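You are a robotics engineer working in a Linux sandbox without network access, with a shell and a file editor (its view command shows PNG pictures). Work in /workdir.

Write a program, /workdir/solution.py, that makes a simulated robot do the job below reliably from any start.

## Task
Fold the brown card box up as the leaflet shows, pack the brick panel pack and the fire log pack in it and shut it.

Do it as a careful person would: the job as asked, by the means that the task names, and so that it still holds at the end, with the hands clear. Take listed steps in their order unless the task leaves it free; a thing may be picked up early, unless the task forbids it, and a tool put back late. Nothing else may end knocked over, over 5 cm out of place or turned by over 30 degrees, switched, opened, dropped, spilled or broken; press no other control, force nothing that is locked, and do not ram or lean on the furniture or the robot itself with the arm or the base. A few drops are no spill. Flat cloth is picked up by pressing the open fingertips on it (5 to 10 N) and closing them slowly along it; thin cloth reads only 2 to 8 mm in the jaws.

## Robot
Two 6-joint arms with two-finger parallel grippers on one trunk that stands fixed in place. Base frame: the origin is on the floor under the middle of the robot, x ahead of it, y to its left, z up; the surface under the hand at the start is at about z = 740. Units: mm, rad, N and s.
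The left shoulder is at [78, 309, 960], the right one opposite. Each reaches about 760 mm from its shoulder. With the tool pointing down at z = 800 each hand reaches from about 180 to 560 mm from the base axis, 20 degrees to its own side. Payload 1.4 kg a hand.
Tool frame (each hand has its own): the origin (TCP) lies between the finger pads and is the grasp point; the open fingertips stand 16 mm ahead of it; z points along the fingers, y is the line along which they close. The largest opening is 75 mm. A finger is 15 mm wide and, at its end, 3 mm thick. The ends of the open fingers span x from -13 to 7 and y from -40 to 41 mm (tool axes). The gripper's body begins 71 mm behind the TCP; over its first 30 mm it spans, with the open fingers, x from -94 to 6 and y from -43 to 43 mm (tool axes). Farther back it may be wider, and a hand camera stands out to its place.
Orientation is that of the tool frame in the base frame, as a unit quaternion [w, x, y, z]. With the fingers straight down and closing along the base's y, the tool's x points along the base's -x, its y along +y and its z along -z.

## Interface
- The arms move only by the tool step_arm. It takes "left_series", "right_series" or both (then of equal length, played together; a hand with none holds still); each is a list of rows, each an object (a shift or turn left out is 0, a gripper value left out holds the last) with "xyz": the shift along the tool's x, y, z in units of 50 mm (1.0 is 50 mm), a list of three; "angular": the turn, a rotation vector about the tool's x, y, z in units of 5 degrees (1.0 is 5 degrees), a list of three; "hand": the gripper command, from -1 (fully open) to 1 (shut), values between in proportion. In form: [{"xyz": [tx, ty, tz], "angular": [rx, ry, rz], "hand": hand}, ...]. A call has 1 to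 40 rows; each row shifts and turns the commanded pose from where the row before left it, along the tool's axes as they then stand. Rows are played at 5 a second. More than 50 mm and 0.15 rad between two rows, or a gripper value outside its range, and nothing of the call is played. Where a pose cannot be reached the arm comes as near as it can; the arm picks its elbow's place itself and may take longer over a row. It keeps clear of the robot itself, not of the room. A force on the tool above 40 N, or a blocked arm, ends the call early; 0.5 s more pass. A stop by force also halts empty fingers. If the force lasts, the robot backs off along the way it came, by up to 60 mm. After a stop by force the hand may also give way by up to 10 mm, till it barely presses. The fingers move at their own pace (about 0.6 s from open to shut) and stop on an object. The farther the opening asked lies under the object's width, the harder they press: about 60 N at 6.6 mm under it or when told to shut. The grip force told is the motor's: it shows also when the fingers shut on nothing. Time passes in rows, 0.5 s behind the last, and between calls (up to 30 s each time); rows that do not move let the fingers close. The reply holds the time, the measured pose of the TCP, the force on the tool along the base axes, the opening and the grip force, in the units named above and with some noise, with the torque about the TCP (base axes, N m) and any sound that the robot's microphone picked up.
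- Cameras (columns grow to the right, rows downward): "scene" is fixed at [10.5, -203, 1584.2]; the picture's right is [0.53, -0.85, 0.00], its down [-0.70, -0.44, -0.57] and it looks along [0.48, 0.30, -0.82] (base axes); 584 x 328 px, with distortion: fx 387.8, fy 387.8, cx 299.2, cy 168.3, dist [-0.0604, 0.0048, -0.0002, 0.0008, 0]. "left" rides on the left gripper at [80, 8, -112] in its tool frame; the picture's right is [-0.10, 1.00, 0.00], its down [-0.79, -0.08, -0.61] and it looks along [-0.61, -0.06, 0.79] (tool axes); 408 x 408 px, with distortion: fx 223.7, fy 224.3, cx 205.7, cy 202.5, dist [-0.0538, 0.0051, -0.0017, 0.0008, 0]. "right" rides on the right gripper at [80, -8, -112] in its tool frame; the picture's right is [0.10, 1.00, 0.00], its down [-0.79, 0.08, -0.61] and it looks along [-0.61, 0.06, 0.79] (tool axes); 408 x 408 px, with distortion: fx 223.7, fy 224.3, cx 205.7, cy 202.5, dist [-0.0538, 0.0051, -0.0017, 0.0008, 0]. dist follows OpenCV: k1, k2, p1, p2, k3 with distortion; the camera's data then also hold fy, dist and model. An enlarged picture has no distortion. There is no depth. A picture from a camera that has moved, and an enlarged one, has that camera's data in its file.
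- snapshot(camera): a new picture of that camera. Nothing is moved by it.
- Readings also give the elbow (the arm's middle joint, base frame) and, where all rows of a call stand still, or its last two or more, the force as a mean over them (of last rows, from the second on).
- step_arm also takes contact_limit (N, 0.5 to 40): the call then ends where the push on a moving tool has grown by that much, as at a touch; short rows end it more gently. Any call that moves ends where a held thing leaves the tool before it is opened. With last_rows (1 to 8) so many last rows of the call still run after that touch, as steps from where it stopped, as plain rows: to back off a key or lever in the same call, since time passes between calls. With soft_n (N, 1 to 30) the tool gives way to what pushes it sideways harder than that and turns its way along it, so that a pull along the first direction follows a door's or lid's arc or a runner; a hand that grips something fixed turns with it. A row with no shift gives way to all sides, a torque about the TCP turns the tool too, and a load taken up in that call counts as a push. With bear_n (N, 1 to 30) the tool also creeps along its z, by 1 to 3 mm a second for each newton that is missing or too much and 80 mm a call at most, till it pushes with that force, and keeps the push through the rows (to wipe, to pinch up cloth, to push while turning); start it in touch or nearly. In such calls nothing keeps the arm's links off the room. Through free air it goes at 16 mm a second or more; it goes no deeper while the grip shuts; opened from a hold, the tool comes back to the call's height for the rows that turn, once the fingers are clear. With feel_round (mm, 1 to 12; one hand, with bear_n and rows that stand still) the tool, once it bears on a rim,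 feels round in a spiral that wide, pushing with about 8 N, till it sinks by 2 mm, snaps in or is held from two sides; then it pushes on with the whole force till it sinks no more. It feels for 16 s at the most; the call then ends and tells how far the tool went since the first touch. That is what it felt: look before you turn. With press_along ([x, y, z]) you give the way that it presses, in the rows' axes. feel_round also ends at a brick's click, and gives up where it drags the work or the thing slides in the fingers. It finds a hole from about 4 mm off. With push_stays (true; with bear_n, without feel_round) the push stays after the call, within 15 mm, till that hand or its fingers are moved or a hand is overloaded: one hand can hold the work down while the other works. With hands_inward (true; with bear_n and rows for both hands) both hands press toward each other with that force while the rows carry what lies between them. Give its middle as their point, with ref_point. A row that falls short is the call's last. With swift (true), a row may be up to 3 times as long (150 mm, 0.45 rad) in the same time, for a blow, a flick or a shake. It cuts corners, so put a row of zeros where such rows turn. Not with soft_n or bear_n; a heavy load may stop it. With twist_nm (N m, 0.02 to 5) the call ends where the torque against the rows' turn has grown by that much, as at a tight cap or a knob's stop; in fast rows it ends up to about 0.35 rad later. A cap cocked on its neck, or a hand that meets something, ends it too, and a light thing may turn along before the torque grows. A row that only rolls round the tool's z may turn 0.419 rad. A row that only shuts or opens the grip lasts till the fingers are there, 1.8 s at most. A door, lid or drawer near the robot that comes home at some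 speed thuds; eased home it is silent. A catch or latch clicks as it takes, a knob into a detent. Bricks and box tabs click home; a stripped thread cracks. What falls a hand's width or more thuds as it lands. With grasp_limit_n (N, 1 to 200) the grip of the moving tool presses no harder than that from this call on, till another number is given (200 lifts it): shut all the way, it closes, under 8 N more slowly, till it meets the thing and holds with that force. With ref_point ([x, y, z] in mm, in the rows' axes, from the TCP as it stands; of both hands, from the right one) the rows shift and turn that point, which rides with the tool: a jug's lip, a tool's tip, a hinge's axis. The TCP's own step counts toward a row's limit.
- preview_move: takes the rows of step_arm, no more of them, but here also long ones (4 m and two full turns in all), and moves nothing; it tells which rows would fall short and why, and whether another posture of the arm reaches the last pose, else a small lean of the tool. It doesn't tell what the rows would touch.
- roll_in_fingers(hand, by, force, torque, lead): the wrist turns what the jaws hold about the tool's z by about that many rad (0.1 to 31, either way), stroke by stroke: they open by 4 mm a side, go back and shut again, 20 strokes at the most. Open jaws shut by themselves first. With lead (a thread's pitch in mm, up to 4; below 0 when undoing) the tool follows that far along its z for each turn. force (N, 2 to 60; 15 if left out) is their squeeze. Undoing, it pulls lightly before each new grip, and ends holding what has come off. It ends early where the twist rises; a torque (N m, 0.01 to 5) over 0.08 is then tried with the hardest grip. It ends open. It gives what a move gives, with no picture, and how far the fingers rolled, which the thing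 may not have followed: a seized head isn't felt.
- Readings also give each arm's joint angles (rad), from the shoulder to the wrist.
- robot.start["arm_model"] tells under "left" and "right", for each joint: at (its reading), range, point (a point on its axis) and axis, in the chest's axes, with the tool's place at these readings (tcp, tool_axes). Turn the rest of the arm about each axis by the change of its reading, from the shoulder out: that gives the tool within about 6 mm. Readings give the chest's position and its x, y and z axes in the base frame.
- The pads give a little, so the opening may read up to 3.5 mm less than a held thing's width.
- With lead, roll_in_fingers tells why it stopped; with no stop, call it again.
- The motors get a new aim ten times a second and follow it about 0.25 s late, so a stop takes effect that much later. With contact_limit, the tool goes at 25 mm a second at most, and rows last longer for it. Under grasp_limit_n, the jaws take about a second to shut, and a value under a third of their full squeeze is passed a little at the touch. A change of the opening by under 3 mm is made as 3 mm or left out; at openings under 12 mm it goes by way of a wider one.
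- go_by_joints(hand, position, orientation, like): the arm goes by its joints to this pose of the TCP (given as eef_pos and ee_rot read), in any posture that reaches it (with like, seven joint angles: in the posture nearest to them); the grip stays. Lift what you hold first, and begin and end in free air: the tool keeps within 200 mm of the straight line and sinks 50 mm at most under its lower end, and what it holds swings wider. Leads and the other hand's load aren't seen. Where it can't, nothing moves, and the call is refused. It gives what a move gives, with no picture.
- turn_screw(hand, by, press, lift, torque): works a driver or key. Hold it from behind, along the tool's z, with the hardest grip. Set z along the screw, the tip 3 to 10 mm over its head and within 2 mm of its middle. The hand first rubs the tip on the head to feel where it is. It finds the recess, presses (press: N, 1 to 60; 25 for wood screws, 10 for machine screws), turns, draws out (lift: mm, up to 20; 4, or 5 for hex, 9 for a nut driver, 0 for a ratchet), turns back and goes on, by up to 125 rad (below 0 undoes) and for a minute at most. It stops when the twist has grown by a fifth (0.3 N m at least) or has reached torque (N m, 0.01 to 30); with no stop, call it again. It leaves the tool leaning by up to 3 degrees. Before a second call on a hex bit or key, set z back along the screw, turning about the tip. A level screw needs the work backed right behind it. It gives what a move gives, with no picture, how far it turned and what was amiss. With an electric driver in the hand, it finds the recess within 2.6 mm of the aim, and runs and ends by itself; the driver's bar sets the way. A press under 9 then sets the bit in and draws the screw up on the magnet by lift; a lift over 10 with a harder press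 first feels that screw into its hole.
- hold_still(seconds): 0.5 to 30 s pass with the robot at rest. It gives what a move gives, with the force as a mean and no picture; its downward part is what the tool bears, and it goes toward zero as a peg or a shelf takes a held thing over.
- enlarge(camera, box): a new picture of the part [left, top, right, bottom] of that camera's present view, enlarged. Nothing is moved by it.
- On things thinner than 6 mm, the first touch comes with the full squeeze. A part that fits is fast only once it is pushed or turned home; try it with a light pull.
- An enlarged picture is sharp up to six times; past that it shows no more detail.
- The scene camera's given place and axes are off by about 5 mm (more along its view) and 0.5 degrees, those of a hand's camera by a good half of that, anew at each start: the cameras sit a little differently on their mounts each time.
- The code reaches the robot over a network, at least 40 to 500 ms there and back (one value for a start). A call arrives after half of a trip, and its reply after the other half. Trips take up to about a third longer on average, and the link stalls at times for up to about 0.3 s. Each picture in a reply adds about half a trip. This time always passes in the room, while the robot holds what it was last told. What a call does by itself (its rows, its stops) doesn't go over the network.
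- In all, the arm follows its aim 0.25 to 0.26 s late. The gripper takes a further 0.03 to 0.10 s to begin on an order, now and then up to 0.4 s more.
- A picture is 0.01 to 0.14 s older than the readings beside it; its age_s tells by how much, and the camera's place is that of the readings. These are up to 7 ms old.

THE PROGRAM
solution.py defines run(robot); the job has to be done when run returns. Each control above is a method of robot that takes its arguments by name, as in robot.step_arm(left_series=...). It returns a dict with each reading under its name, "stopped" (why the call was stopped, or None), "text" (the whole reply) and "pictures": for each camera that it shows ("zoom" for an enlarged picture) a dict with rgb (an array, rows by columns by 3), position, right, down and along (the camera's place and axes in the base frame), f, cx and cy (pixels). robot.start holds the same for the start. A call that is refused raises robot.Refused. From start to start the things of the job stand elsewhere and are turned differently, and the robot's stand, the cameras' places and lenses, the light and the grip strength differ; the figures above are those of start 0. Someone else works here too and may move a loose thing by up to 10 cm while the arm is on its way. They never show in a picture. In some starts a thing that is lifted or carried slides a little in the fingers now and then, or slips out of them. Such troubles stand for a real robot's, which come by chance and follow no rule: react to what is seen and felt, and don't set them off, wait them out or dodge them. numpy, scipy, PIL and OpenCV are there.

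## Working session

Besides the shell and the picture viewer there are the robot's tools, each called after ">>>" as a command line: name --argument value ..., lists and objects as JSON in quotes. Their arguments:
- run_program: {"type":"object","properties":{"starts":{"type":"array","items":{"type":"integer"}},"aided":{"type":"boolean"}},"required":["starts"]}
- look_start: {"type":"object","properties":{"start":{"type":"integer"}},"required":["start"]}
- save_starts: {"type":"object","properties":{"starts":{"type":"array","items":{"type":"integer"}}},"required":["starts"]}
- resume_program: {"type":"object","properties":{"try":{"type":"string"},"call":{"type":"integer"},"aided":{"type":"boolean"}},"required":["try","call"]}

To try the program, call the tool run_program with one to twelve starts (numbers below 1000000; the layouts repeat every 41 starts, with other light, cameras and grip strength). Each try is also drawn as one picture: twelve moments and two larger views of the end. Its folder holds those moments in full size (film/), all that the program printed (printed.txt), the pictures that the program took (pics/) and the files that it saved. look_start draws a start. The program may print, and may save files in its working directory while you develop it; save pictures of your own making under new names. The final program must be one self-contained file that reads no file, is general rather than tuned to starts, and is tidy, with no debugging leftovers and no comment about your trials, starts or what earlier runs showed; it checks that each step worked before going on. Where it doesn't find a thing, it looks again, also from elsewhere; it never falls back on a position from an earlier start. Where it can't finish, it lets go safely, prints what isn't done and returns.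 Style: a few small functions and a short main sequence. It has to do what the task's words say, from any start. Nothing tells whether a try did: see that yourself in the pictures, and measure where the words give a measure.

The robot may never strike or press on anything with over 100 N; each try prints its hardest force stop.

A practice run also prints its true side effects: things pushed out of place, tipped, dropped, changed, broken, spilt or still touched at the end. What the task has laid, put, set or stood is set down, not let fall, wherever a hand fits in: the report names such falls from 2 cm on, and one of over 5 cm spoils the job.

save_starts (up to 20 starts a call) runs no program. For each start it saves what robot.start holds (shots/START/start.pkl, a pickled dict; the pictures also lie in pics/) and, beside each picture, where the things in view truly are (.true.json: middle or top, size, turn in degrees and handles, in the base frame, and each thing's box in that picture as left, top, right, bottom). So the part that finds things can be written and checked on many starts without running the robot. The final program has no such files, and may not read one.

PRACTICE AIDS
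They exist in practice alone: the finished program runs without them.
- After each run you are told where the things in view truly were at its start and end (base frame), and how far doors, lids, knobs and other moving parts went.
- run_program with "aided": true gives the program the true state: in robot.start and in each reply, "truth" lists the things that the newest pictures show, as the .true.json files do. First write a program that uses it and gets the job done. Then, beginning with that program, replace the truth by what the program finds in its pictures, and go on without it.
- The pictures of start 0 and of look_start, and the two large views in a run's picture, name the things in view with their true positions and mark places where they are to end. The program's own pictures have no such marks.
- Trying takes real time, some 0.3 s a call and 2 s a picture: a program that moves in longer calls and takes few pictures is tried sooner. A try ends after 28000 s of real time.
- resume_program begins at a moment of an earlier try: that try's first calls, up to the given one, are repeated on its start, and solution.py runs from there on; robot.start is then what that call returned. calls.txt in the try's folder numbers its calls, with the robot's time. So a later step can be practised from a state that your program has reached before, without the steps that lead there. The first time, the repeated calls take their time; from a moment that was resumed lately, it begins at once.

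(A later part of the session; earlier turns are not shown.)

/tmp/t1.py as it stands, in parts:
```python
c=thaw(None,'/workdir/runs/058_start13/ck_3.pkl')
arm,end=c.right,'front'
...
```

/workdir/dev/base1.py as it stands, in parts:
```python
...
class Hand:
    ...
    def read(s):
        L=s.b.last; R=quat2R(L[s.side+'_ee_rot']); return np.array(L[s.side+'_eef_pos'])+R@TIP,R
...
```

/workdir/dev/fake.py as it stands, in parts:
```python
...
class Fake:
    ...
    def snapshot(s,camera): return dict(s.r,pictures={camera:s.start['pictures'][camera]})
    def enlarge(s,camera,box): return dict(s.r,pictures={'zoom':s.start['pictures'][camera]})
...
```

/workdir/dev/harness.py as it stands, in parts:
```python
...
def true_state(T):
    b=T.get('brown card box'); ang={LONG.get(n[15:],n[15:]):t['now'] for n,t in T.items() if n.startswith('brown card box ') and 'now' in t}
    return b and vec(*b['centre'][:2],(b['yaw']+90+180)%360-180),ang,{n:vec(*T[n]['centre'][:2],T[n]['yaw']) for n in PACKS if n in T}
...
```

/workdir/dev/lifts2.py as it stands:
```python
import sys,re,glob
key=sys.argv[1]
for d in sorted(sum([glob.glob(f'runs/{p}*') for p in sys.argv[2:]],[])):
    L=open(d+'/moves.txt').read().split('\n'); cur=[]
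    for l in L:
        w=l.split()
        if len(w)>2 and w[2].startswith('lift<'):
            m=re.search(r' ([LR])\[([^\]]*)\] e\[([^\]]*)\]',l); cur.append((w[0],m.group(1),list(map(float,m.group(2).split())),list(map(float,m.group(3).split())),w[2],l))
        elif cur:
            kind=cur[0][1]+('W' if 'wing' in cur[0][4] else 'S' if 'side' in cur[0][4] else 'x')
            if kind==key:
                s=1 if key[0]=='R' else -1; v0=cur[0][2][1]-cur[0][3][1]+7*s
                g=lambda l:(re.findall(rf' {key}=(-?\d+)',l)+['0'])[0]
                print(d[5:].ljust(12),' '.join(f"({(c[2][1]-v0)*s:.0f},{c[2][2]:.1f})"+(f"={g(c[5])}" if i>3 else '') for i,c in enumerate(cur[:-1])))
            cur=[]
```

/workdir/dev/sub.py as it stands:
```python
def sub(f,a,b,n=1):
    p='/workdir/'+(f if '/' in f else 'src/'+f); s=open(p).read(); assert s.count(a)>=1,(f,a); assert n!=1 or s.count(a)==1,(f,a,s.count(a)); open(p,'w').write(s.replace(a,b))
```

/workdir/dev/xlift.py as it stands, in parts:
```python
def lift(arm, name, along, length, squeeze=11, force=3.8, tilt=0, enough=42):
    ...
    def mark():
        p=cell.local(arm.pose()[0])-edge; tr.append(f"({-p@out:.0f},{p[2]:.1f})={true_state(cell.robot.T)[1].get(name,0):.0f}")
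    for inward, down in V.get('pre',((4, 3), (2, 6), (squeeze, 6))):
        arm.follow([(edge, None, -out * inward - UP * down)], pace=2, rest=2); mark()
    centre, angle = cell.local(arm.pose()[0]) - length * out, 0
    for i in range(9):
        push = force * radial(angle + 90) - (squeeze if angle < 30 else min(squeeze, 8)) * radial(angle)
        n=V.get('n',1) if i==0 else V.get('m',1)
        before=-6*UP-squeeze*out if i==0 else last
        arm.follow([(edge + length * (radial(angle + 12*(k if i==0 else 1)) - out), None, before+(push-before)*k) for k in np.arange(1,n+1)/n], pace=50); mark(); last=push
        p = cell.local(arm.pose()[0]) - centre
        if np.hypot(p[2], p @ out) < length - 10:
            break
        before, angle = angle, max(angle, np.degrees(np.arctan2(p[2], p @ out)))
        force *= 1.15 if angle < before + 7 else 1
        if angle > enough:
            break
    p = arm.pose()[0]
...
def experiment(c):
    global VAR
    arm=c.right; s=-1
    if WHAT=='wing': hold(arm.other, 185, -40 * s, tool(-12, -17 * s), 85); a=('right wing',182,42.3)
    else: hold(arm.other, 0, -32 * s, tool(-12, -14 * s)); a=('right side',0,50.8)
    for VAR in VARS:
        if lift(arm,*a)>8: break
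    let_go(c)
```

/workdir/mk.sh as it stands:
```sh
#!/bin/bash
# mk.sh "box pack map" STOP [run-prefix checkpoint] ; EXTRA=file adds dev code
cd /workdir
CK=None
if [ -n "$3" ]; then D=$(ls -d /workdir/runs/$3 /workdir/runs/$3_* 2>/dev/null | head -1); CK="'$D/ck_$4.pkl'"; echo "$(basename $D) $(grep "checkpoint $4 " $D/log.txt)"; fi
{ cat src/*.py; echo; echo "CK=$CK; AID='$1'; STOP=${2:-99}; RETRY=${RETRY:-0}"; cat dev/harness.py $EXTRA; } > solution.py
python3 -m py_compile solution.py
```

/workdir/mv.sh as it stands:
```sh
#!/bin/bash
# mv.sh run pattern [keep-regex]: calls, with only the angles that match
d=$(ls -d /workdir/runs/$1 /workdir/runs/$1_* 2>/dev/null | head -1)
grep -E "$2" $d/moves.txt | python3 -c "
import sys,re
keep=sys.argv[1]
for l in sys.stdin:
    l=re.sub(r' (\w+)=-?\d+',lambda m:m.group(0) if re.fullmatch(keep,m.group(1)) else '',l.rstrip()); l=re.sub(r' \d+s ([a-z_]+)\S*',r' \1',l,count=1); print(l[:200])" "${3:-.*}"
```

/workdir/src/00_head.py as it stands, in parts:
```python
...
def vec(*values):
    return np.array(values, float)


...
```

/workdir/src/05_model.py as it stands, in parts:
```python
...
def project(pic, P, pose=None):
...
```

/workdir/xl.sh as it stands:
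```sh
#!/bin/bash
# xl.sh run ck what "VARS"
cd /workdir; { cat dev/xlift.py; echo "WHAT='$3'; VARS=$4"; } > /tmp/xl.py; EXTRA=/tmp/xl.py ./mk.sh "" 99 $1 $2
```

```bash
cd /workdir; for k in RS LS RW LW; do echo $k; python3 dev/lifts2.py $k 090; done; ./mv.sh 090_start1 '^#6[2-4][0-9] ' 'RW|lid' | cut -c1-100 | head -30
```

```text
RS
090_start1   (-9,2.0) (2,3.6) (2,2.7) (4,4.9) (8,22.3)=18 (66,52.5)=9
090_start1   (-9,2.5) (3,4.3) (2,2.6) (6,5.5) (15,31.0)=39 (43,43.8)=79
090_start1   (-7,2.8) (13,4.8) (9,3.5) (46,11.3) (45,20.1)=70 (44,25.0)=71 (44,27.6)=72 (44,29.4)=73 (44,31.1)=76 (46,32.5)=77 (49,37.7)=88 (61,50.9)=106
090_start18  (-9,1.8) (2,3.6) (2,2.8) (5,4.3) (6,17.7)=14 (10,29.0)=29 (18,40.2)=44
090_start19  (-8,4.0) (1,4.6) (-0,3.4) (4,4.7) (5,15.1)=11 (6,18.4)=15 (8,23.2)=20 (12,31.6)=30 (68,52.8)=8
090_start2   (-9,2.7) (0,3.8) (0,2.8) (4,4.4) (6,19.5)=17 (58,43.0)=5
090_start2   (-9,2.5) (1,3.6) (1,3.2) (4,4.1) (9,23.6)=26 (29,41.4)=61
090_start3   (-9,1.5) (1,2.8) (-1,1.5) (4,4.1) (5,15.8)=12 (7,20.4)=18 (10,28.1)=27 (62,42.9)=9
090_start3   (-8,1.7) (3,2.9) (2,1.9) (5,4.5) (12,22.9)=30 (25,36.9)=54
090_start6   (-9,3.1) (1,4.3) (-0,3.5) (4,5.1) (6,18.7)=16 (11,30.0)=29 (20,42.5)=47
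LS
090_start1   (-8,4.0) (1,4.9) (1,4.5) (4,6.0) (55,37.0)=0
090_start1   (-8,4.6) (3,5.5) (2,4.5) (5,5.7) (8,20.3)=16 (59,45.7)=3
090_start1   (-9,4.1) (4,5.3) (1,4.3) (6,5.9) (10,21.5)=21 (16,35.5)=39 (27,44.9)=57
090_start18  (-10,4.2) (0,4.8) (-0,4.4) (3,5.4) (26,24.7)=0
090_start18  (-9,4.3) (4,5.2) (1,4.8) (6,5.4) (8,19.8)=17 (13,31.2)=31 (19,40.2)=43
090_start19  (-8,3.0) (2,4.3) (2,2.9) (5,4.6) (6,16.1)=12 (8,24.2)=22 (52,39.9)=7
090_start19  (-8,3.1) (4,4.4) (3,3.1) (6,4.9) (10,20.1)=24 (17,31.8)=40 (38,39.5)=69
090_start2   (-7,3.5) (-1,5.2) (-1,3.4) (2,6.3) (59,44.8)=0
090_start2   (-8,3.4) (5,4.9) (3,3.8) (8,6.2) (52,38.3)=0
090_start2   (-9,3.3) (6,5.5) (3,3.6) (9,6.8) (11,18.8)=12 (13,25.0)=18 (68,52.9)=2
090_start2   (-9,3.5) (-1,4.6) (-2,3.3) (2,5.8) (8,20.9)=18 (14,32.3)=32 (26,44.6)=56
090_start3   (-9,2.8) (1,3.8) (-0,3.2) (5,5.4) (9,16.7)=12 (11,22.8)=18 (15,29.8)=27 (17,36.1)=36 (22,40.9)=44
090_start6   (-7,3.4) (1,3.9) (1,3.1) (5,5.4) (8,20.5)=17 (62,51.8)=4
090_start6   (-9,3.0) (1,4.2) (1,3.0) (4,5.2) (10,24.8)=26 (25,43.1)=55
RW
090_start1   (-9,2.0) (2,3.6) (-1,2.6) (4,4.3) (7,15.6)=11 (70,43.8)=0
090_start1   (-10,2.0) (2,3.6) (-0,2.4) (4,4.7) (6,16.2)=12 (79,50.8)=0
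090_start1   (-9,2.5) (-0,3.5) (-1,2.2) (3,5.4) (4,15.1)=10 (82,54.5)=0
090_start1   (-8,2.5) (1,3.6) (0,2.8) (4,5.0) (6,16.5)=11 (80,51.7)=0
090_start1   (-8,2.1) (0,3.8) (-0,2.0) (4,5.3) (5,18.1)=14 (81,53.4)=0
090_start1   (-9,2.3) (2,3.7) (-0,1.9) (5,5.7) (6,19.3)=15 (87,68.5)=0
090_start18  (-10,0.8) (2,1.7) (1,0.5) (5,2.8) (6,12.6)=11 (7,13.4)=12 (8,19.1)=20 (10,22.3)=27 (12,25.7)=32 (14,30.1)=39 (20,36.1)=50
090_start19  (-9,4.0) (-1,5.3) (-1,3.4) (4,5.9) (4,11.2)=6 (5,15.6)=11 (6,15.5)=11 (7,17.9)=14 (7,17.7)=14 (98,67.3)=0
090_start19  (-10,3.6) (1,5.0) (-1,4.2) (3,5.9) (85,59.2)=0
090_start19  (-8,3.2) (0,4.9) (-2,3.3) (2,5.5) (5,16.1)=12 (6,21.0)=19 (8,25.1)=26 (10,29.5)=33 (18,39.8)=51
090_start2   (-9,2.2) (2,3.4) (1,2.1) (5,4.4) (6,16.1)=15 (8,20.7)=22 (11,27.7)=32 (47,42.9)=24
090_start3   (-10,0.7) (-1,2.5) (-0,1.1) (3,3.2) (4,14.6)=12 (8,26.0)=29 (57,37.1)=9
090_start3   (-9,0.7) (1,2.2) (1,0.6) (5,5.3) (17,30.9)=46 (65,59.7)=48
090_start6   (-10,2.7) (0,3.8) (-0,2.8) (4,4.8) (5,15.0)=13 (6,16.6)=15 (7,20.6)=21 (13,32.5)=38 (67,39.4)=45
LW
090_start18  (-7,4.2) (1,5.6) (-0,4.2) (4,6.1) (6,17.6)=15 (6,21.6)=21 (9,28.0)=30 (18,39.1)=51
090_start19  (-8,2.7) (0,3.5) (1,2.1) (4,4.8) (5,15.5)=13 (5,16.8)=14 (6,19.4)=18 (74,39.9)=9
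090_start19  (-8,2.6) (1,3.4) (2,2.2) (5,5.7) (15,29.3)=42 (40,36.8)=87
090_start2   (-8,3.3) (0,3.9) (-0,2.2) (4,5.7) (6,17.6)=14 (8,22.5)=22 (8,23.6)=24 (13,30.1)=34 (21,39.0)=54
090_start3   (-10,2.6) (1,3.8) (0,2.5) (5,4.8) (7,17.5)=15 (9,21.3)=20 (11,24.7)=26 (16,31.8)=40 (22,39.5)=54
090_start6   (-8,2.4) (2,3.5) (1,2.7) (5,5.0) (7,18.3)=16 (71,41.0)=8
090_start6   (-10,2.6) (4,4.1) (2,2.9) (6,5.3) (17,30.9)=44 (58,56.5)=45
#620 rise L[75.3 46.5 84.5] e[0.2 1.4 -0.5] w0.0 box(317,80;0)
#621 rise L[72.6 47.8 91.3] e[-2.5 2.7 -3.7] w0.0 box(317,80;0)
#622 travel L[-1.9 154. 284.6] e[-0.4 1.5 -0.4] w74.9 box(317,80;0)
#623 rise R[101.2 -45. 95.] e[1.2 0. 0.] w0.0 box(317,80;0)
#624 travel R[-2.1 -185.8 288.8] e[-0.6 1.7 3.8] w74.9 box(317,80;0)
#625 wait box(317,80;0)
#628 travel L[183.6 40.5 84.6] e[-1.4 0.5 -0.4] w26.9 box(317,80;0)
#629 go L[185.2 39.6 14.7] e[0.2 -0.4 2.7] w0.0 box(317,80;0)
#630 settle L[186.7 39.2 13.7] e[1.7 -0.8 1.7] w0.0 box(317,80;0)
#631 settle L[186.7 39.3 13.7] e[1.7 -0.7 1.7] w0.0 box(317,80;0)
#632 settle L[184. 39.9 10.3] e[-1. -0.1 -1.7] w0.0 box(317,80;0)
#633 settle L[182.4 40. 10.7] e[-2.6 0. -1.3] w0.0 box(317,80;0)
#634 hold L[179.3 44.2 0.9] e[-5.7 4.2 -4.1] w0.0 box(317,80;0)
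#635 travel R[193.7 -103. 85.8] e[3.6 -0.6 0.8] w39.8 box(317,80;0)
#636 go R[189.3 -103.5 8.3] e[-0.8 -1. -1.6] w39.8 box(317,80;0)
#637 settle R[191.6 -101.9 10.3] e[1.5 0.5 0.4] w39.8 box(317,80;0)
#638 settle R[191.2 -102. 9.1] e[1.1 0.4 -0.8] w39.8 box(316,80;0)
#639 settle R[190.4 -102.3 8.8] e[0.3 0.1 -1.] w39.8 box(316,80;0)
#640 lift R[186.3 -104.1 2.] e[-3.8 -1.6 -2.9] w39.8 box(316,80;0)
#641 lift R[186.2 -94. 3.6] e[-3.9 1.4 1.6] w40.2 box(316,80;0)
#642 lift R[187.6 -96.4 2.6] e[-2.5 -1. 0.6] w39.8 box(316,80;0)
#643 lift R[186.6 -91. 4.3] e[-3.5 4.5 2.4] w40.6 box(317,80;0)
#644 lift R[188.4 -88.6 15.6] e[-1.7 5.9 4.8] w40.6 box(317,80;0) RW=11
#645 lift R[183.5 -25.9 43.8] e[-6.6 64.6 22.1] w39.8 box(317,80;0)
#646 lift R[184.5 -38.5 62.3] e[2.4 6.4 8.5] w39.8 box(317,80;0)
#647 rise R[159.7 -60.4 48.9] e[3.5 2.6 5.] w39.8 box(317,80;0)
#648 travel R[182.2 -125.2 74.8] e[0.2 0.1 -0.2] w0.0 box(317,80;0)
#649 go R[182.4 -127.1 11.8] e[0.4 -1.8 2.4] w0.0 box(317,80;0)
```

```bash
cd /workdir; grep -E '   box|calib' runs/090_start1/log.txt | cut -c1-80 | tr '\n' ';'; echo; grep -E '   box| > (fold|lift)' runs/090_start6/log.txt | sed -n 4,32p | cut -c1-130; ./mv.sh 090_start6 'swing|insist' 'RS|LS|RFE|LFE' | head -24 | cut -c1-120
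```

```text
   box v1 0.80 d[13.8 -0.6  1. ] ;   calib v2 11 0.60 d[-5.2  6.1 -0.1] ; > calibrate  #71 box(319,97;14) ;   box v12 0.89 d[-3.4  6.7  0.1] ;   box v13 0.89 d[-4.5  7.3  0. ] ;   box v14 0.85 d[-2.1  6.2  0. ] ;   calib v15 12 0.64 d[-6.1  4.   0.2] ; > calibrate  #220 box(384,66;4) ;   box v16 0.89 d[-4.5  4.9  0.2] RS=8/9;   box v17 0.88 d[-4.5  3.9  0.7] RS=86/87;   box v18 0.87 d[-5.2  2.9  0.2] LS=80/87;   box v19 0.87 d[-4.7  3.3  0.2] LBE=80/80;   box v20 0.88 d[-3.6  4.3 -0.1] RBE=91/86;   box v21 0.88 d[-4.1  5.3 -0.3] RFE=90/89;   box v22 0.88 d[-3.6  4.7 -0.3] LFE=90/89;   box v23 0.86 d[4.  4.5 0.5] front=0/0;   box v24 0.87 d[5.  3.5 0.2] front=22/20;   box v25 0.84 d[5.5 4.  0.2] front=88/90 top=90/82 inner=90/98;   box v26 0.85 d[4.  6.  0.2] front=89/89;   box v27 0.89 d[-5.   4.5  0. ] RBE=84/78;   box v28 0.89 d[-5.5  3.5  0. ] RBE=99/97;   box v29 0.88 d[-5.5  5.5 -0.5] LBE=91/96;   box v30 0.89 d[-6.5  4.5  0. ] RW=2/0;   box v31 0.88 d[-5.5  4.5  0.5] RW=4/0;   box v32 0.89 d[-5.5  5.   0. ] RW=2/0;   box v33 0.89 d[-6.5  5.1  0.5] RW=2/0;   box v34 0.89 d[-6.   4.1 -0.5] RW=3/0;   box v35 0.89 d[-6.5  5.1 -0.5] RW=4/0;
   box v14 0.89 d[3.2 4.9 0.5] 
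   box v15 0.90 d[3.3 5.8 0.8] 
 > lift right side #280 box(378,-7;2) RS=20
 > fold_side right #289 box(378,-6;3) RBE=-38 RFE=-38 RS=94
   box v17 0.86 d[ 4.7  3.9 -0.3] RS=93/94
 > lift left side #312 box(379,-8;2) LS=4 RBE=-38 RFE=-38 RS=94
 > fold_side left #319 box(379,-8;2) LS=4 RBE=-38 RFE=-38 RS=94
   box v18 0.87 d[ 3.7  4.5 -0.3] LS=5/4
 > lift left side #339 box(379,-8;1) LS=38 RBE=-38 RFE=-38 RS=94
 > fold_side left #348 box(379,-9;1) LBE=-15 LFE=-15 LS=88 RBE=-38 RFE=-38 RS=94
   box v19 0.85 d[5.6 4.  0.7] LS=82/88
 > fold_ear left back #373 box(379,-9;1) LBE=86 LFE=-15 LS=86 RBE=-38 RFE=-38 RS=94
   box v20 0.85 d[4.1 4.  0.7] LBE=86/86
 > fold_ear right back #398 box(378,-9;1) LBE=86 LFE=-15 LS=86 RBE=80 RFE=-38 RS=86
   box v21 0.88 d[3.7 5.  0.7] RBE=77/80
 > fold_ear right front #419 box(378,-9;1) LBE=86 LFE=-15 LS=86 RBE=80 RFE=-39 RS=85
   box v22 0.89 d[4.2 5.  0.7] RFE=43/-39
 > fold_ear right front #443 box(378,-9;1) LBE=86 LFE=-15 LS=86 RBE=80 RFE=-39 RS=85
   box v23 0.89 d[4.2 5.5 0.7] RFE=47/-39
 > fold_ear right front #464 box(378,-9;1) LBE=86 LFE=-15 LS=86 RBE=80 RFE=-39 RS=85
   box v24 0.89 d[4.2 4.5 1. ] RFE=47/-39
 > fold_ear right front #483 box(378,-9;1) LBE=86 LFE=-15 LS=86 RBE=80 RFE=-39 RS=85
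   box v25 0.89 d[4.2 4.5 1. ] RFE=47/-39
 > fold_ear right front #504 box(378,-9;1) LBE=86 LFE=-15 LS=86 RBE=80 RFE=-39 RS=85
   box v26 0.89 d[4.2 4.5 1. ] RFE=47/-39
 > fold_ear right front #524 box(378,-9;1) LBE=86 LFE=-15 LS=86 RBE=80 RFE=-39 RS=85
   box v27 0.89 d[4.6 3.5 1. ] RFE=53/-39
 > fold_ear left front #550 box(377,-8;1) front=1 LBE=86 LFE=89 LS=86 RBE=80 RFE=-39 RS=85
   box v28 0.90 d[3.6 4.  0.7] LFE=90/89
#284 swing R[0.2 -46. 27.8] e[0.2 -7.5 8.6] w0.0 box(378,-6;3) RFE=-9 RS=140
#285 insist R[-0.5 -43.5 23.2] e[-0.5 -5.1 4.] w0.0 box(378,-6;3) RFE=-28 RS=147
#286 insist R[-0.8 -42.4 23.] e[-0.8 -4. 3.7] w0.0 box(378,-6;3) RFE=-31 RS=148
#288 swing R[-0. -86.4 33.] e[-0. 1.2 -0.9] w0.0 box(378,-6;3) RFE=-38 RS=94
#316 swing L[-0.2 39. 14.6] e[-0.2 0.5 -4.6] w0.0 box(379,-8;2) LS=4 RFE=-38 RS=94
#318 swing L[1.1 86.3 35.3] e[1.1 -1.2 1.4] w0.0 box(379,-8;2) LS=4 RFE=-38 RS=94
#343 swing L[2.5 48.8 25.1] e[2.5 10.4 5.8] w0.0 box(379,-8;1) LFE=-7 LS=139 RFE=-38 RS=94
#344 insist L[1.9 47.5 22.1] e[1.9 9. 2.9] w0.0 box(379,-8;1) LFE=-17 LS=143 RFE=-38 RS=94
#345 insist L[2.4 46.5 21.7] e[2.4 8. 2.4] w0.0 box(379,-8;1) LFE=-24 LS=145 RFE=-38 RS=94
#347 swing L[0.7 87.8 33.8] e[0.7 0.3 -0.] w0.0 box(379,-9;1) LFE=-15 LS=88 RFE=-38 RS=94
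#695 swing R[32.8 -51.3 39.5] e[3.1 -3.1 2.1] w0.0 box(302,-5;0) LFE=90 LS=90 RFE=-67 RS=89
#697 swing R[73.8 -45.3 35.8] e[-1.3 -0.2 -1.6] w0.0 box(302,-5;0) LFE=90 LS=90 RFE=-67 RS=89
#716 swing L[32.6 51.3 38.4] e[2.9 3.2 1.] w0.8 box(301,-4;0) LFE=90 LS=90 RFE=-67 RS=89
#718 swing L[79.1 43.5 40.7] e[4. -1.6 3.3] w0.8 box(301,-4;0) LFE=90 LS=90 RFE=-67 RS=89
#755 swing R[178.7 -53.1 12.7] e[-3.2 -10.7 -5.6] w0.0 box(301,-4;0) LFE=90 LS=90 RFE=-67 RS=89
#757 swing R[183.6 -82.6 27.4] e[1.6 -0.4 1.7] w0.0 box(301,-4;0) LFE=90 LS=90 RFE=-67 RS=89
#788 swing L[185.4 38.7 15.] e[3.4 -3.6 -3.1] w0.0 box(301,-3;0) LFE=90 LS=90 RFE=-67 RS=89
#790 swing L[181. 81.4 23.2] e[-1. -0.8 -2.6] w0.0 box(301,-3;0) LFE=90 LS=90 RFE=-67 RS=89
#824 swing L[185. 50.7 18.2] e[3.1 8.3 0.1] w0.0 box(301,-3;0) LFE=90 LS=90 RFE=-67 RS=89
#825 insist L[183.6 48.5 13.5] e[1.6 6.1 -4.6] w0.0 box(301,-3;0) LFE=90 LS=90 RFE=-67 RS=89
#827 swing L[185.9 81.8 27.1] e[4. -0.4 1.3] w0.0 box(301,-3;0) LFE=90 LS=90 RFE=-67 RS=89
#886 swing L[234. -0.1 34.5] e[2.2 -0.1 3.2] w0.0 box(367,-66;90) LFE=90 LS=90 RFE=-67 RS=90
#887 insist L[230.9 0.1 34.7] e[-0.9 0. 3.5] w0.0 box(367,-66;90) LFE=90 LS=90 RFE=-67 RS=90
#889 swing L[253.8 0.8 20.4] e[0.8 0.7 1.9] w0.0 box(367,-66;90) LFE=90 LS=90 RFE=-67 RS=90
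```

```bash
cd /workdir; python3 - <<'E'
exec(open('dev/sub.py').read())
f='dev/xlift.py'
sub(f,"""={true_state(cell.robot.T)[1].get(name,0):.0f}")
""","""={true_state(cell.robot.T)[1].get(name,0):.0f}")
        if V.get('pic'):
            s=np.sign(R[:,1]@out); x,y=project(cell.robot.start['pictures'][arm.side] if 0 else PIC,vec(0,19*s,-1),arm.mount); h=22
            im=cell.robot.enlarge(camera=arm.side,box=[int(x-h),int(y-h),int(x+h),int(y+h)])['pictures']['zoom']['rgb']
            im=cv2.resize(np.clip(255*(im/255.)**0.6,0,255).astype(np.uint8),(264,264),interpolation=cv2.INTER_AREA); cv2.putText(im,tr[-1],(2,12),0,0.45,(255,0,0)); IMS.append(im)
            while len(IMS)%5: IMS.append(None)
            cv2.imwrite('zoom.png',np.vstack([np.hstack([i if i is not None else im*0 for i in IMS[k:k+5]]) for k in range(0,len(IMS),5)])[...,::-1]); IMS[:]=[i for i in IMS if i is not None]
""")
sub(f,"    global VAR\n","    global VAR,PIC,IMS\n    IMS=[]; PIC=c.robot.snapshot(camera='right')['pictures']['right']\n")
sub(f,"angle + 12*(k if i==0 else 1)","angle + V.get('step',12)*(k if i==0 else 1)")
E
./xl.sh 090_start1 12 wing "[{'lean':7,'f':2.0,'pic':1,'step':8}]"
```

```text
090_start1 == checkpoint 12 call 627 1223s
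```

```bash
cd /workdir && ls && wc -l src/*.py && cat src/50_fold.py
```

```text
__pycache__
dev
dry.sh
drys.sh
geo0.py
lg.sh
lgs.sh
lifts.sh
lk.sh
mk.sh
mv.sh
off.sh
pics
runs
shots
sl.sh
sm.sh
solution.py
src
src_old1
src_old2
start0
xl.sh
   57 src/00_head.py
   71 src/05_model.py
   31 src/08_hand.py
  223 src/10_arm.py
   71 src/20_cell.py
  204 src/25_sight.py
  127 src/28_moves.py
  126 src/30_calib.py
  191 src/40_packs.py
  353 src/50_fold.py
   83 src/90_main.py
 1537 total
# ---------------------------------------------------------------- moving the box

def drag(cell, place, force=9):
    """Slide the flat blank to that place with both hands' fingers pressed on it."""
    start, grips = cell.place, {}
    count = int(max(np.linalg.norm((place - start)[:2]) / 10, abs(place[2] - start[2]) / 4)) + 2
    for arm in cell.arms:
        v = min(100, max(30, (cell.edge - 20 - start[1]) / cosd(start[2]))) if arm is cell.left else -110
        u, ends = np.clip(290 - cell.at(0, v, 0)[0], 0, 50), []
        for cell.place in (place, start):
            ends.append(cell.turn @ within_reach(arm, cell.turn.T @ tool(0, 12 * arm.sign), vec(u, v, 0), vec(u, v, 85)))
        hold(arm, u, v, cell.turn.T @ ends[1], 85, force)
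        grips[arm] = (u, v, arm.meant()[1], ends[0])
    series = {arm: [] for arm in grips}
    for share in np.arange(1, count + 1) / count:
        cell.place = start + (place - start) * share
        for arm, (u, v, first, last) in grips.items():
            R = first @ rmat(rvec(first.T @ last) * share)
            p = cell.at(u, v, THICK - foremost(R, -UP)[2])
            series[arm] += arm.rows(arm.line([(p, R)], 50), force * (0.55 * unit(p - arm.meant()[0]) - UP))
    cell.play(series, rest=2)
    cell.play({arm: arm.rows(arm.line([(arm.pose()[0] + UP * z, None) for z in (4, 12, 85)], 20)) for arm in grips})


def shift(cell, place):
    """Take the box by its right side wall and slide it to that place."""
    arm, p, places = cell.right, vec(0, -76.5, 30), np.linspace(cell.place, place, 13)

    def poses(R, offset=0):
        return [(placed([p + offset], at)[0], rz(at[2]) @ R) for at in places]

    leaning = [tool(-lean, -lean / 4) for lean in range(0, 40, 4)]
    R = next((R for R in leaning if arm.reaches(poses(R)) and arm.reaches(poses(R, vec(0, -12, 60))[::12])), leaning[-1])
    away(cell.left)
    go(arm, p - [0, 7, 0], R, 90, grip=60)
    arm.follow([(p, None, 0 * UP, 14)])
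    if arm.clasp(25) > 0.8:
        arm.move(*poses(R), settle=True)
        cell.place = place
    arm.run([arm.goal], grip=36, rest=3)
    rise(arm, 90)


def bring(cell, place, loose=()):
    """See to it that the box lies at that place [x, y, heading]; the loose panels may move meanwhile."""
    slack = 3 if cell.angles['back'] + cell.angles['lid'] > 40 else 1        # a raised lid is in the way of the hand
    for _ in range(5):
        if np.linalg.norm((cell.place - place)[:2]) < 15 * slack and abs(cell.heading - place[2]) < 6 * slack:
            return
        attempt(cell, shift if cell.angles['right side'] > 60 else drag, cell, place)
        look(cell, loose)
    raise Failed('the box could not be moved to its place')


# ---------------------------------------------------------------- folding

def sprung_back(angle):
    """Where a crease comes to rest after it was bent so far."""
    return max(0, 0.645 * (angle - 11))


def lift(arm, name, along, length, squeeze=11, force=3, tilt=0, enough=42):
    """Raise a flap that lies flat: the lowest corner of one open finger presses on its edge and swings it up."""
    cell = arm.cell
    hinge, out, _ = crease(name, cell.angles, along)
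    ahead = np.cross(out, UP) * np.sign(np.cross(out, UP) @ cell.turn[0])       # along the crease, away from the robot

    def radial(angle):
        return out * cosd(angle) + UP * sind(angle)

    for tilt in range(tilt, 30, 2):
        R = rmat(np.cross(UP, 11 * out - tilt * ahead) * np.pi / 180) @ cell.turn.T @ DOWN
        R = rmat(np.cross(ahead, out) * np.radians(min(tilt, 8))) @ R
        if arm.reaches([(cell.at(*hinge + length * radial(a) - 20 * out + 16 * ahead), cell.turn @ R) for a in (0, 60)]):
            break
    edge = vec(*hinge[:2], 0.4) + out * length - foremost(R, -UP, (20 * np.sign(R[:, 1] @ out),))
    go(arm, edge + 7 * out + 5 * UP, R, 85, grip=40)
    arm.follow([(edge + 7 * out, None, -UP * down) for down in (1, 5)], pace=3, rest=2)
    edge[2] = cell.local(arm.pose()[0])[2]
    for inward, down in ((4, 3), (2, 6), (squeeze, 6)):
        arm.follow([(edge, None, -out * inward - UP * down)], pace=2, rest=2)
    centre, angle = cell.local(arm.pose()[0]) - length * out, 0
    for _ in range(9):
        push = force * radial(angle + 90) - (squeeze if angle < 30 else min(squeeze, 8)) * radial(angle)
        arm.follow([(edge + length * (radial(angle + 12) - out), None, push)], pace=50)
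        p = cell.local(arm.pose()[0]) - centre
        if np.hypot(p[2], p @ out) < length - 10:
            break
        before, angle = angle, max(angle, np.degrees(np.arctan2(p[2], p @ out)))
        force *= 1.15 if angle < before + 7 else 1
        if angle > enough:
            break
    cell.angles[name] = max(cell.angles[name], sprung_back(angle))
    p = arm.pose()[0]
    arm.run(arm.line([(p, None), (p + cell.turn @ (18 * out + 12 * UP), None)], 12, tolerance=np.inf))


def swing(arm, name, along, radius, first, last, force=0):
    """Push a flap round its crease with the shut fingers, from the first angle to the last; tells the way of the push."""
    (hinge, flat, square), R, steps = crease(name, arm.cell.angles, along), arm.cell.turn.T @ arm.meant()[1], []
    for a in np.linspace(first, last, int(abs(last - first) / 8) + 2):
        across = square * cosd(a) - flat * sind(a)
        p = hinge + (radius - 8 * ramp(a, 125, 80)) * (flat * cosd(a) + square * sind(a))
        steps.append((p - across * (THICK / 2 + foremost(R, across) @ across), R, across * force * min(1, abs(a - first) / 50)))
    arm.follow(steps)
    return across


def fold_flap(arm, name, along, length, leaning, lean, radius, last, seconds):
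    """Lift a flap, get behind it and bend it so far beyond its place that it springs back to it.
    leaning(degrees) gives the tool's axes with the wrist leaning away from the crease."""
    cell = arm.cell
    hinge, flat, _ = crease(name, cell.angles, along)
    for _ in range(3):
        if cell.angles[name] < 14:
            lift(arm, name, along, length)
    behind = hinge + flat * (length + 11) + UP * 8
    go(arm, behind, within_reach(arm, leaning(lean), behind + UP * 65, hinge - flat * 35 + UP * 80), 75)
    arm.insist(swing(arm, name, along, radius, 12, last, 3), 3, 9)
    cell.wait(seconds)
    swing(arm, name, along, radius, last, last / 2)
    cell.angles[name] = min(90, sprung_back(last))
    rise(arm, 85)


def fold_side(cell, arm):
    s = arm.sign
    hold(arm.other, 0, -32 * s, tool(-12, -14 * s))
    fold_flap(arm, arm.side + ' side', 0, 50.8, lambda lean: tool(0, lean * s), 20, 42, 157, 8)


def fold_wing(cell, arm):
    s = arm.sign
    hold(arm.other, 185, -40 * s, tool(-12, -17 * s), 85)
    fold_flap(arm, arm.side + ' wing', 182, 42.3, lambda lean: tool(0, lean * s), 14, 34, 154, 8)


def fold_tuck(cell):
    """The tuck is bent only part of the way, so that it later presses on the front wall and keeps the lid shut."""
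    hold(cell.right, 150, 0, crosswise(0, -22), 85)
    fold_flap(cell.left, 'tuck', 0, 42.5, lambda lean: crosswise(0, lean), 20, 34, 100, 3)


def fold_ear(cell, arm, end):
    """Pinch an ear of a raised side and bend it in, while the other hand holds the box at its far end."""
    s, e, side, name = arm.sign, 1 if end == 'back' else -1, arm.side + ' side', f'{arm.side} {end} ear'

    def pose(lean, angle, tilt=85):
        R, t = panel_frames({side: tilt, name: angle})[name]
        x, z = vec(-e, 0, 0), vec(0, -s, 0)
        return R @ vec(90 * e, 106 * s, 1.4) + t, R @ np.c_[x, np.cross(z, x), z] @ ry(-lean)

    def reached(lean):
        return [a for a in range(0 if e > 0 else 35, 151, 5)
                if arm.reaches([(cell.at(*pose(lean, b)[0]), cell.turn @ pose(lean, a)[1]) for b in (a, a if a > 50 else 0)])]

    lean = max((8, 12, 16) if e > 0 else (10, 5, 0), key=lambda lean: min(len(reached(lean)), 31 if e > 0 else 22))
    first, last = max(min(reached(lean), default=0), cell.angles[name]), max(reached(lean), default=0)
    if e > 0:
        hold(arm.other, max(-103, cell.near + 18 - cell.origin[0]), -45 * s, tool(-17, -25 * s, 90 * s), 90, 12)
    else:
        hold(arm.other, 135, -25 * s, tool(-10, -20 * s, 30 * s), 90, 12)
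    go(arm, pose(lean, cell.angles[name], cell.angles[side])[0] + vec(0, 5 * s, 0), pose(lean, first)[1], 75, grip=66)
    arm.follow([(*pose(lean, first), 0 * UP, 10)], pace=8)
    if arm.clasp(20) > 0.8:
        arm.follow([(*pose(lean, a), 0 * UP) for a in np.linspace(first, last, 15)[1:]], pace=20)
        cell.wait(8)
        arm.follow([(*pose(lean, a, 86), 0 * UP) for a in np.linspace(last, last * 0.6, 5)[1:]], pace=20)
        cell.angles[name] = sprung_back(last)
    arm.run([arm.goal], grip=30, rest=2)
    rise(arm, 85)


def hold_floor(cell):
    hold(cell.left, 6, 32, crosswise(0, 24), 85)


def lift_front(cell):
    hold_floor(cell)
    lift(cell.right, 'front', 0, 106, squeeze=6, force=1.5, tilt=8, enough=50)
    rise(cell.right, 110)


def far_finger(u, z, lean, opening=0, force=0, way=0):
    """The step that puts the right hand's finger that is nearer to the lid at (u, z)."""
    return (vec(u - opening / 2 * cosd(lean), 12, z - opening / 2 * sind(lean)), crosswise(-8 * ramp(u, -40, -120), -lean),
            force * vec(cosd(way), 0, sind(way)), opening)


def raise_front(arm):
    """Push the lifted front wall up and tip its top and inner wall over."""
    go(arm, *far_finger(-185, 35, 20)[:2], 110)
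    arc = [far_finger(-67 - 106 * cosd(a), 106 * sind(a) - 16, 20, 62 * (a > 55), 1.5, 90 - a) for a in (15, 25, 35, 45, 55, 60, 70, 80, 90)]
    for steps in ([far_finger(-185, 8, 20)] + arc[:5], arc[5:],
                  [far_finger(-48, 88, 20, 62, 3, -20), far_finger(-33, 78, 20, 62, 3.5, -45), far_finger(-24, 68, 24, 62, 4, -70)]):
        arm.follow(steps)


def raise_curled_front(arm):
    """The same for a wall that was rolled over before and has sprung back: the near finger pushes it up."""
    def near_finger(angle, gap, lean, opening, force=0):
        u, z = -64 - 40 * cosd(angle) - gap, 40 * sind(angle)
        return far_finger(u + opening * cosd(lean), z + opening * sind(lean), lean, opening, force, 90 - angle)

    front = arm.cell.angles['front']
    go(arm, *near_finger(front, 24, 40, 75)[:2], 110, grip=75)
    for angle, lean, opening in zip(np.linspace(front, 90, 4), (40, 40, 40, 36), (75, 75, 66, 54)):
        arm.follow([near_finger(angle, 2, lean, opening, 2.5)])
    arm.follow([far_finger(-24, 57, 24, 46, 4, -45)], rest=2)


def roll_front(cell):
    """Raise the front wall and curl its top and inner wall over the ears, till the open jaws straddle them."""
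    arm = cell.right
    hold_floor(cell)
    (raise_curled_front if cell.angles['top'] + cell.angles['inner'] > 45 else raise_front)(arm)
    cell.angles.update(front=90, top=90, inner=90)
    for u, z, force in ((-35, 60, 3), (-47, 59, 3), (-47, 55, 8), (-47, 52, 14), (-47, 54, 4)):    # crease the top well
        arm.follow([far_finger(u, z, 24, (u + 71) / cosd(24), force, -80)], pace=6, rest=2)
    for angle, lean, force in ((8, 22, 4), (24, 19, 7), (40, 16, 7), (52, 13, 7), (60, 11, 5)):
        u, z = -57 + 31 * cosd(angle), 53 - 31 * sind(angle)
        for more in (0, 2, 4, 6)[:1 if angle < 30 else 4]:
            arm.follow([far_finger(u, z, lean, (u + 71) / cosd(lean), force + more, -80 if angle < 30 else -108)], rest=2)
            if (arm.pose()[0] - arm.meant()[0])[2] < 9:
                break
    arm.follow([far_finger(u, z, lean, 32, 1, -90)], rest=2)


def astride(lean, depth, gap, force):
    """The step that takes the front wall so deep between the right hand's jaws, with a gap before the far finger."""
    opening = (9.5 + depth * sind(lean) + gap) / cosd(lean)
    p = vec(-65.4, 12, 53.6) + opening / 2 * vec(cosd(lean), 0, -sind(lean)) - depth * vec(sind(lean), 0, cosd(lean))
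    return p, crosswise(0, lean) @ ry(-5), -force * UP, opening


def lock_front(cell):
    """Rock the hand so that it lifts the inner wall's tabs over the floor to just short of their slots;
    then squeeze the double wall and lean on it, which drags the inner wall down till the tabs click home."""
    arm, clicks = cell.right, cell.clicks
    away(cell.left)
    for lean in (19, 21, 23, 23):
        arm.follow([astride(turn, 35, 16, 2.5) for turn in (0, lean / 2, lean)], rest=2)
        depth = min(33, (53.6 - cell.local(arm.pose()[0])[2] - arm.grip / 2 * sind(lean)) / cosd(lean))
        for turn, force in ((lean, 4), (lean / 2, 3), (0, 2)):
            cell.play({arm: arm.rows_through([astride(turn, depth, 4, force)], 4)}, rest=3, grasp_limit_n=16)
        if cell.clicks > clicks or arm.clasp(12) < 11.5:
            break
    for lean, force in ((0, 8), (5, 12), (10, 15), (14, 18), (17, 21), (17, 25), (0, 8)):
        if cell.clicks == clicks or lean == 0:
            cell.play({arm: arm.rows_through([(*astride(lean, depth, 0, force)[:3], 0)], 4)}, rest=3, grasp_limit_n=10)
    arm.run([arm.goal], push=-UP, rest=2)
    arm.run([], grip=44, rest=3)
    rise(arm, 80)


def fold_front(cell):
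    roll_front(cell)
    lock_front(cell)


def level_front(cell):
    arm, p = cell.right, vec(-57.5, 0, 55)
    away(cell.left)
    go(arm, p + 6 * UP, crosswise(0, 0, 90), 75)
    for force in (2, 12, 20, 26):
        arm.follow([(p - 2 * UP, None, -UP * force)], pace=3, rest=2)
    arm.follow([(p, None, -10 * UP), (p, None, 0 * UP), (p + 12 * UP, None, 0 * UP)])


def press_ear(cell, arm):
    """Bend a back ear all the way in, now that the front wall holds its side: the back wall would jam under its tip."""
    s, name = arm.sign, arm.side + ' back ear'
    hold(arm.other, 100, -45 * s, tool(-10, -17 * s), 85)
    go(arm, vec(105, 52 * s, 37), tool(-4, 20 * s), 85)
    arm.insist(swing(arm, name, 112 * s, 42, 55, 147, 1.5), 1.5, 4)
    cell.wait(8)
    swing(arm, name, 112 * s, 42, 147, 80)
    cell.angles[name] = sprung_back(147)
    rise(arm, 85)


# ---------------------------------------------------------------- shutting

def steady(cell):
    """The right hand presses on the front wall, leaning out of the lid's way."""
    R = crosswise(-14, -44)
    p = vec(-60.5, 0, 53.6) - foremost(R, -UP) * [1, 0, 1]
    go(cell.right, p + 6 * UP, R, 80)
    cell.right.follow([(p, None, -UP * force) for force in (1, 5, 10)], pace=4)


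def raise_lid(cell):
    """Pinch the tuck and lift the lid by it, so that the back wall's crease gives and a finger fits under the lid."""
    arm, bend = cell.left, cell.angles['tuck']

    def tuck(angle, along=16):
        back, turn = 0.92 * angle, min(angle + bend, 114)
        p = vec(64, 0, 1.4) + sum(r * vec(cosd(a), 0, sind(a)) for r, a in ((51, back), (118, angle), (along, turn)))
        return p, ry(90 - turn) @ crosswise(-26), vec(cosd(angle), 0, sind(angle)) * min(1.5, angle / 10)

    steady(cell)
    go(arm, *tuck(0, 55)[:2], 90, grip=28)
    arm.follow([tuck(0, 18)], pace=8)
    arm.clasp(20)
    arm.follow([tuck(angle) for angle in (5, 12, 22, 32, 42, 52, 62, 70)])
    cell.wait(5)
    arm.follow([(*tuck(angle)[:2], 0 * UP) for angle in (60, 50, 40, 32)])
    arm.run([arm.goal], grip=30, rest=2)
    arm.follow([(*tuck(32, 65)[:2], 0 * UP)])
    cell.angles['back'] = 26


def on_lid(back, lid, along, force, lean=33, opening=68):
    """The step that puts the leading finger of the open left hand on the outside of the lid."""
    inward, ahead = vec(-sind(back + lid), 0, cosd(back + lid)), vec(-cosd(lean), 0, sind(lean))
    p = vec(64 + 51 * cosd(back) + along * cosd(back + lid), 0, 1.4 + 51 * sind(back) + along * sind(back + lid)) - inward * 1.4
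    return p - ahead * (opening / 2 + (3 if ahead @ inward > 0 else 0)), crosswise(0, lean), inward * force, opening


def on_tuck(slope, bend, force, gap=0):
    """The step that puts the right hand's fingers on the outside of the tuck, with the back wall upright."""
    R, inward = crosswise(-14, -38), vec(-sind(slope + bend), 0, cosd(slope + bend))
    p = vec(66 + 118 * cosd(slope) + 27 * cosd(slope + bend), 0, 52.2 + 118 * sind(slope) + 27 * sind(slope + bend))
    return p - inward * (1.4 + gap + foremost(R, inward) @ inward), R, inward * force


def shut_lid(cell):
    """The left hand swings the lid over and down; the right one bends the tuck in behind the front wall."""
    left, right = cell.arms
    steady(cell)
    go(left, vec(290, 0, 32), crosswise(0, 33), 135, grip=68)
    for steps in ([(18, 2, 112, 0), (28, 4, 100, 0.5)], [(42, 7, 88, 1), (56, 11, 76, 1)], [(70, 17, 65, 1.5), (82, 25, 62, 2)],
                  [(89, 35, 61, 2)], [(90, 46, 60, 2)], [(90, 56, 60, 2)]):
        left.follow([on_lid(*step) for step in steps], pace=8, rest=2)
    cell.angles.update(back=90, lid=60)
    right.follow([(vec(-59, 0, z), None, -UP * force) for z, force in ((56, 4), (57, 0), (62, 0))], pace=4)
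    right.follow([(vec(u, 0, z), None, 0 * UP) for u, z in ((-108, 68), (-108, 138))])
    left.follow([on_lid(90, 62, 57, 2)], pace=8, rest=2)
    right.follow([on_tuck(151, 56, 0, gap=36)])
    right.settle()
    for slope, bend, force, counter in ((151, 58, 0.5, 0), (151, 80, 1.5, 0.5), (151, 98, 2.5, 1.5), (152, 116, 3.5, 2.5), (160, 113, 3.5, 2.5)):
        p, R, push, _ = on_lid(90, slope - 90, 57, 1.5, 33 - (slope - 151) * 0.6)
        cell.play({left: left.rows_through([(p, R, push - [counter, 0, 0])], 4),
                   right: right.rows_through([on_tuck(slope, bend, force)], 4)}, rest=2)
    left.follow([on_lid(90, 77, 58, 3, 23)], pace=4, rest=2)
    right.follow([(vec(-70, 0, 64), None, 0 * UP), (vec(-100, 0, 70), None, 0 * UP)], pace=6)
    away(right)
    left.follow([on_lid(90, 90, 62, 3, 15)], pace=4, rest=2)
    left.follow([on_lid(90, 90, 62, 4.5, 15)], rest=25)
    cell.angles.update(lid=90, tuck=88)
    left.follow([on_lid(90, 90, 62, 0, 15), (vec(45, 0, 80), None, 0 * UP), (vec(80, 0, 160), None, 0 * UP)], pace=5)
```

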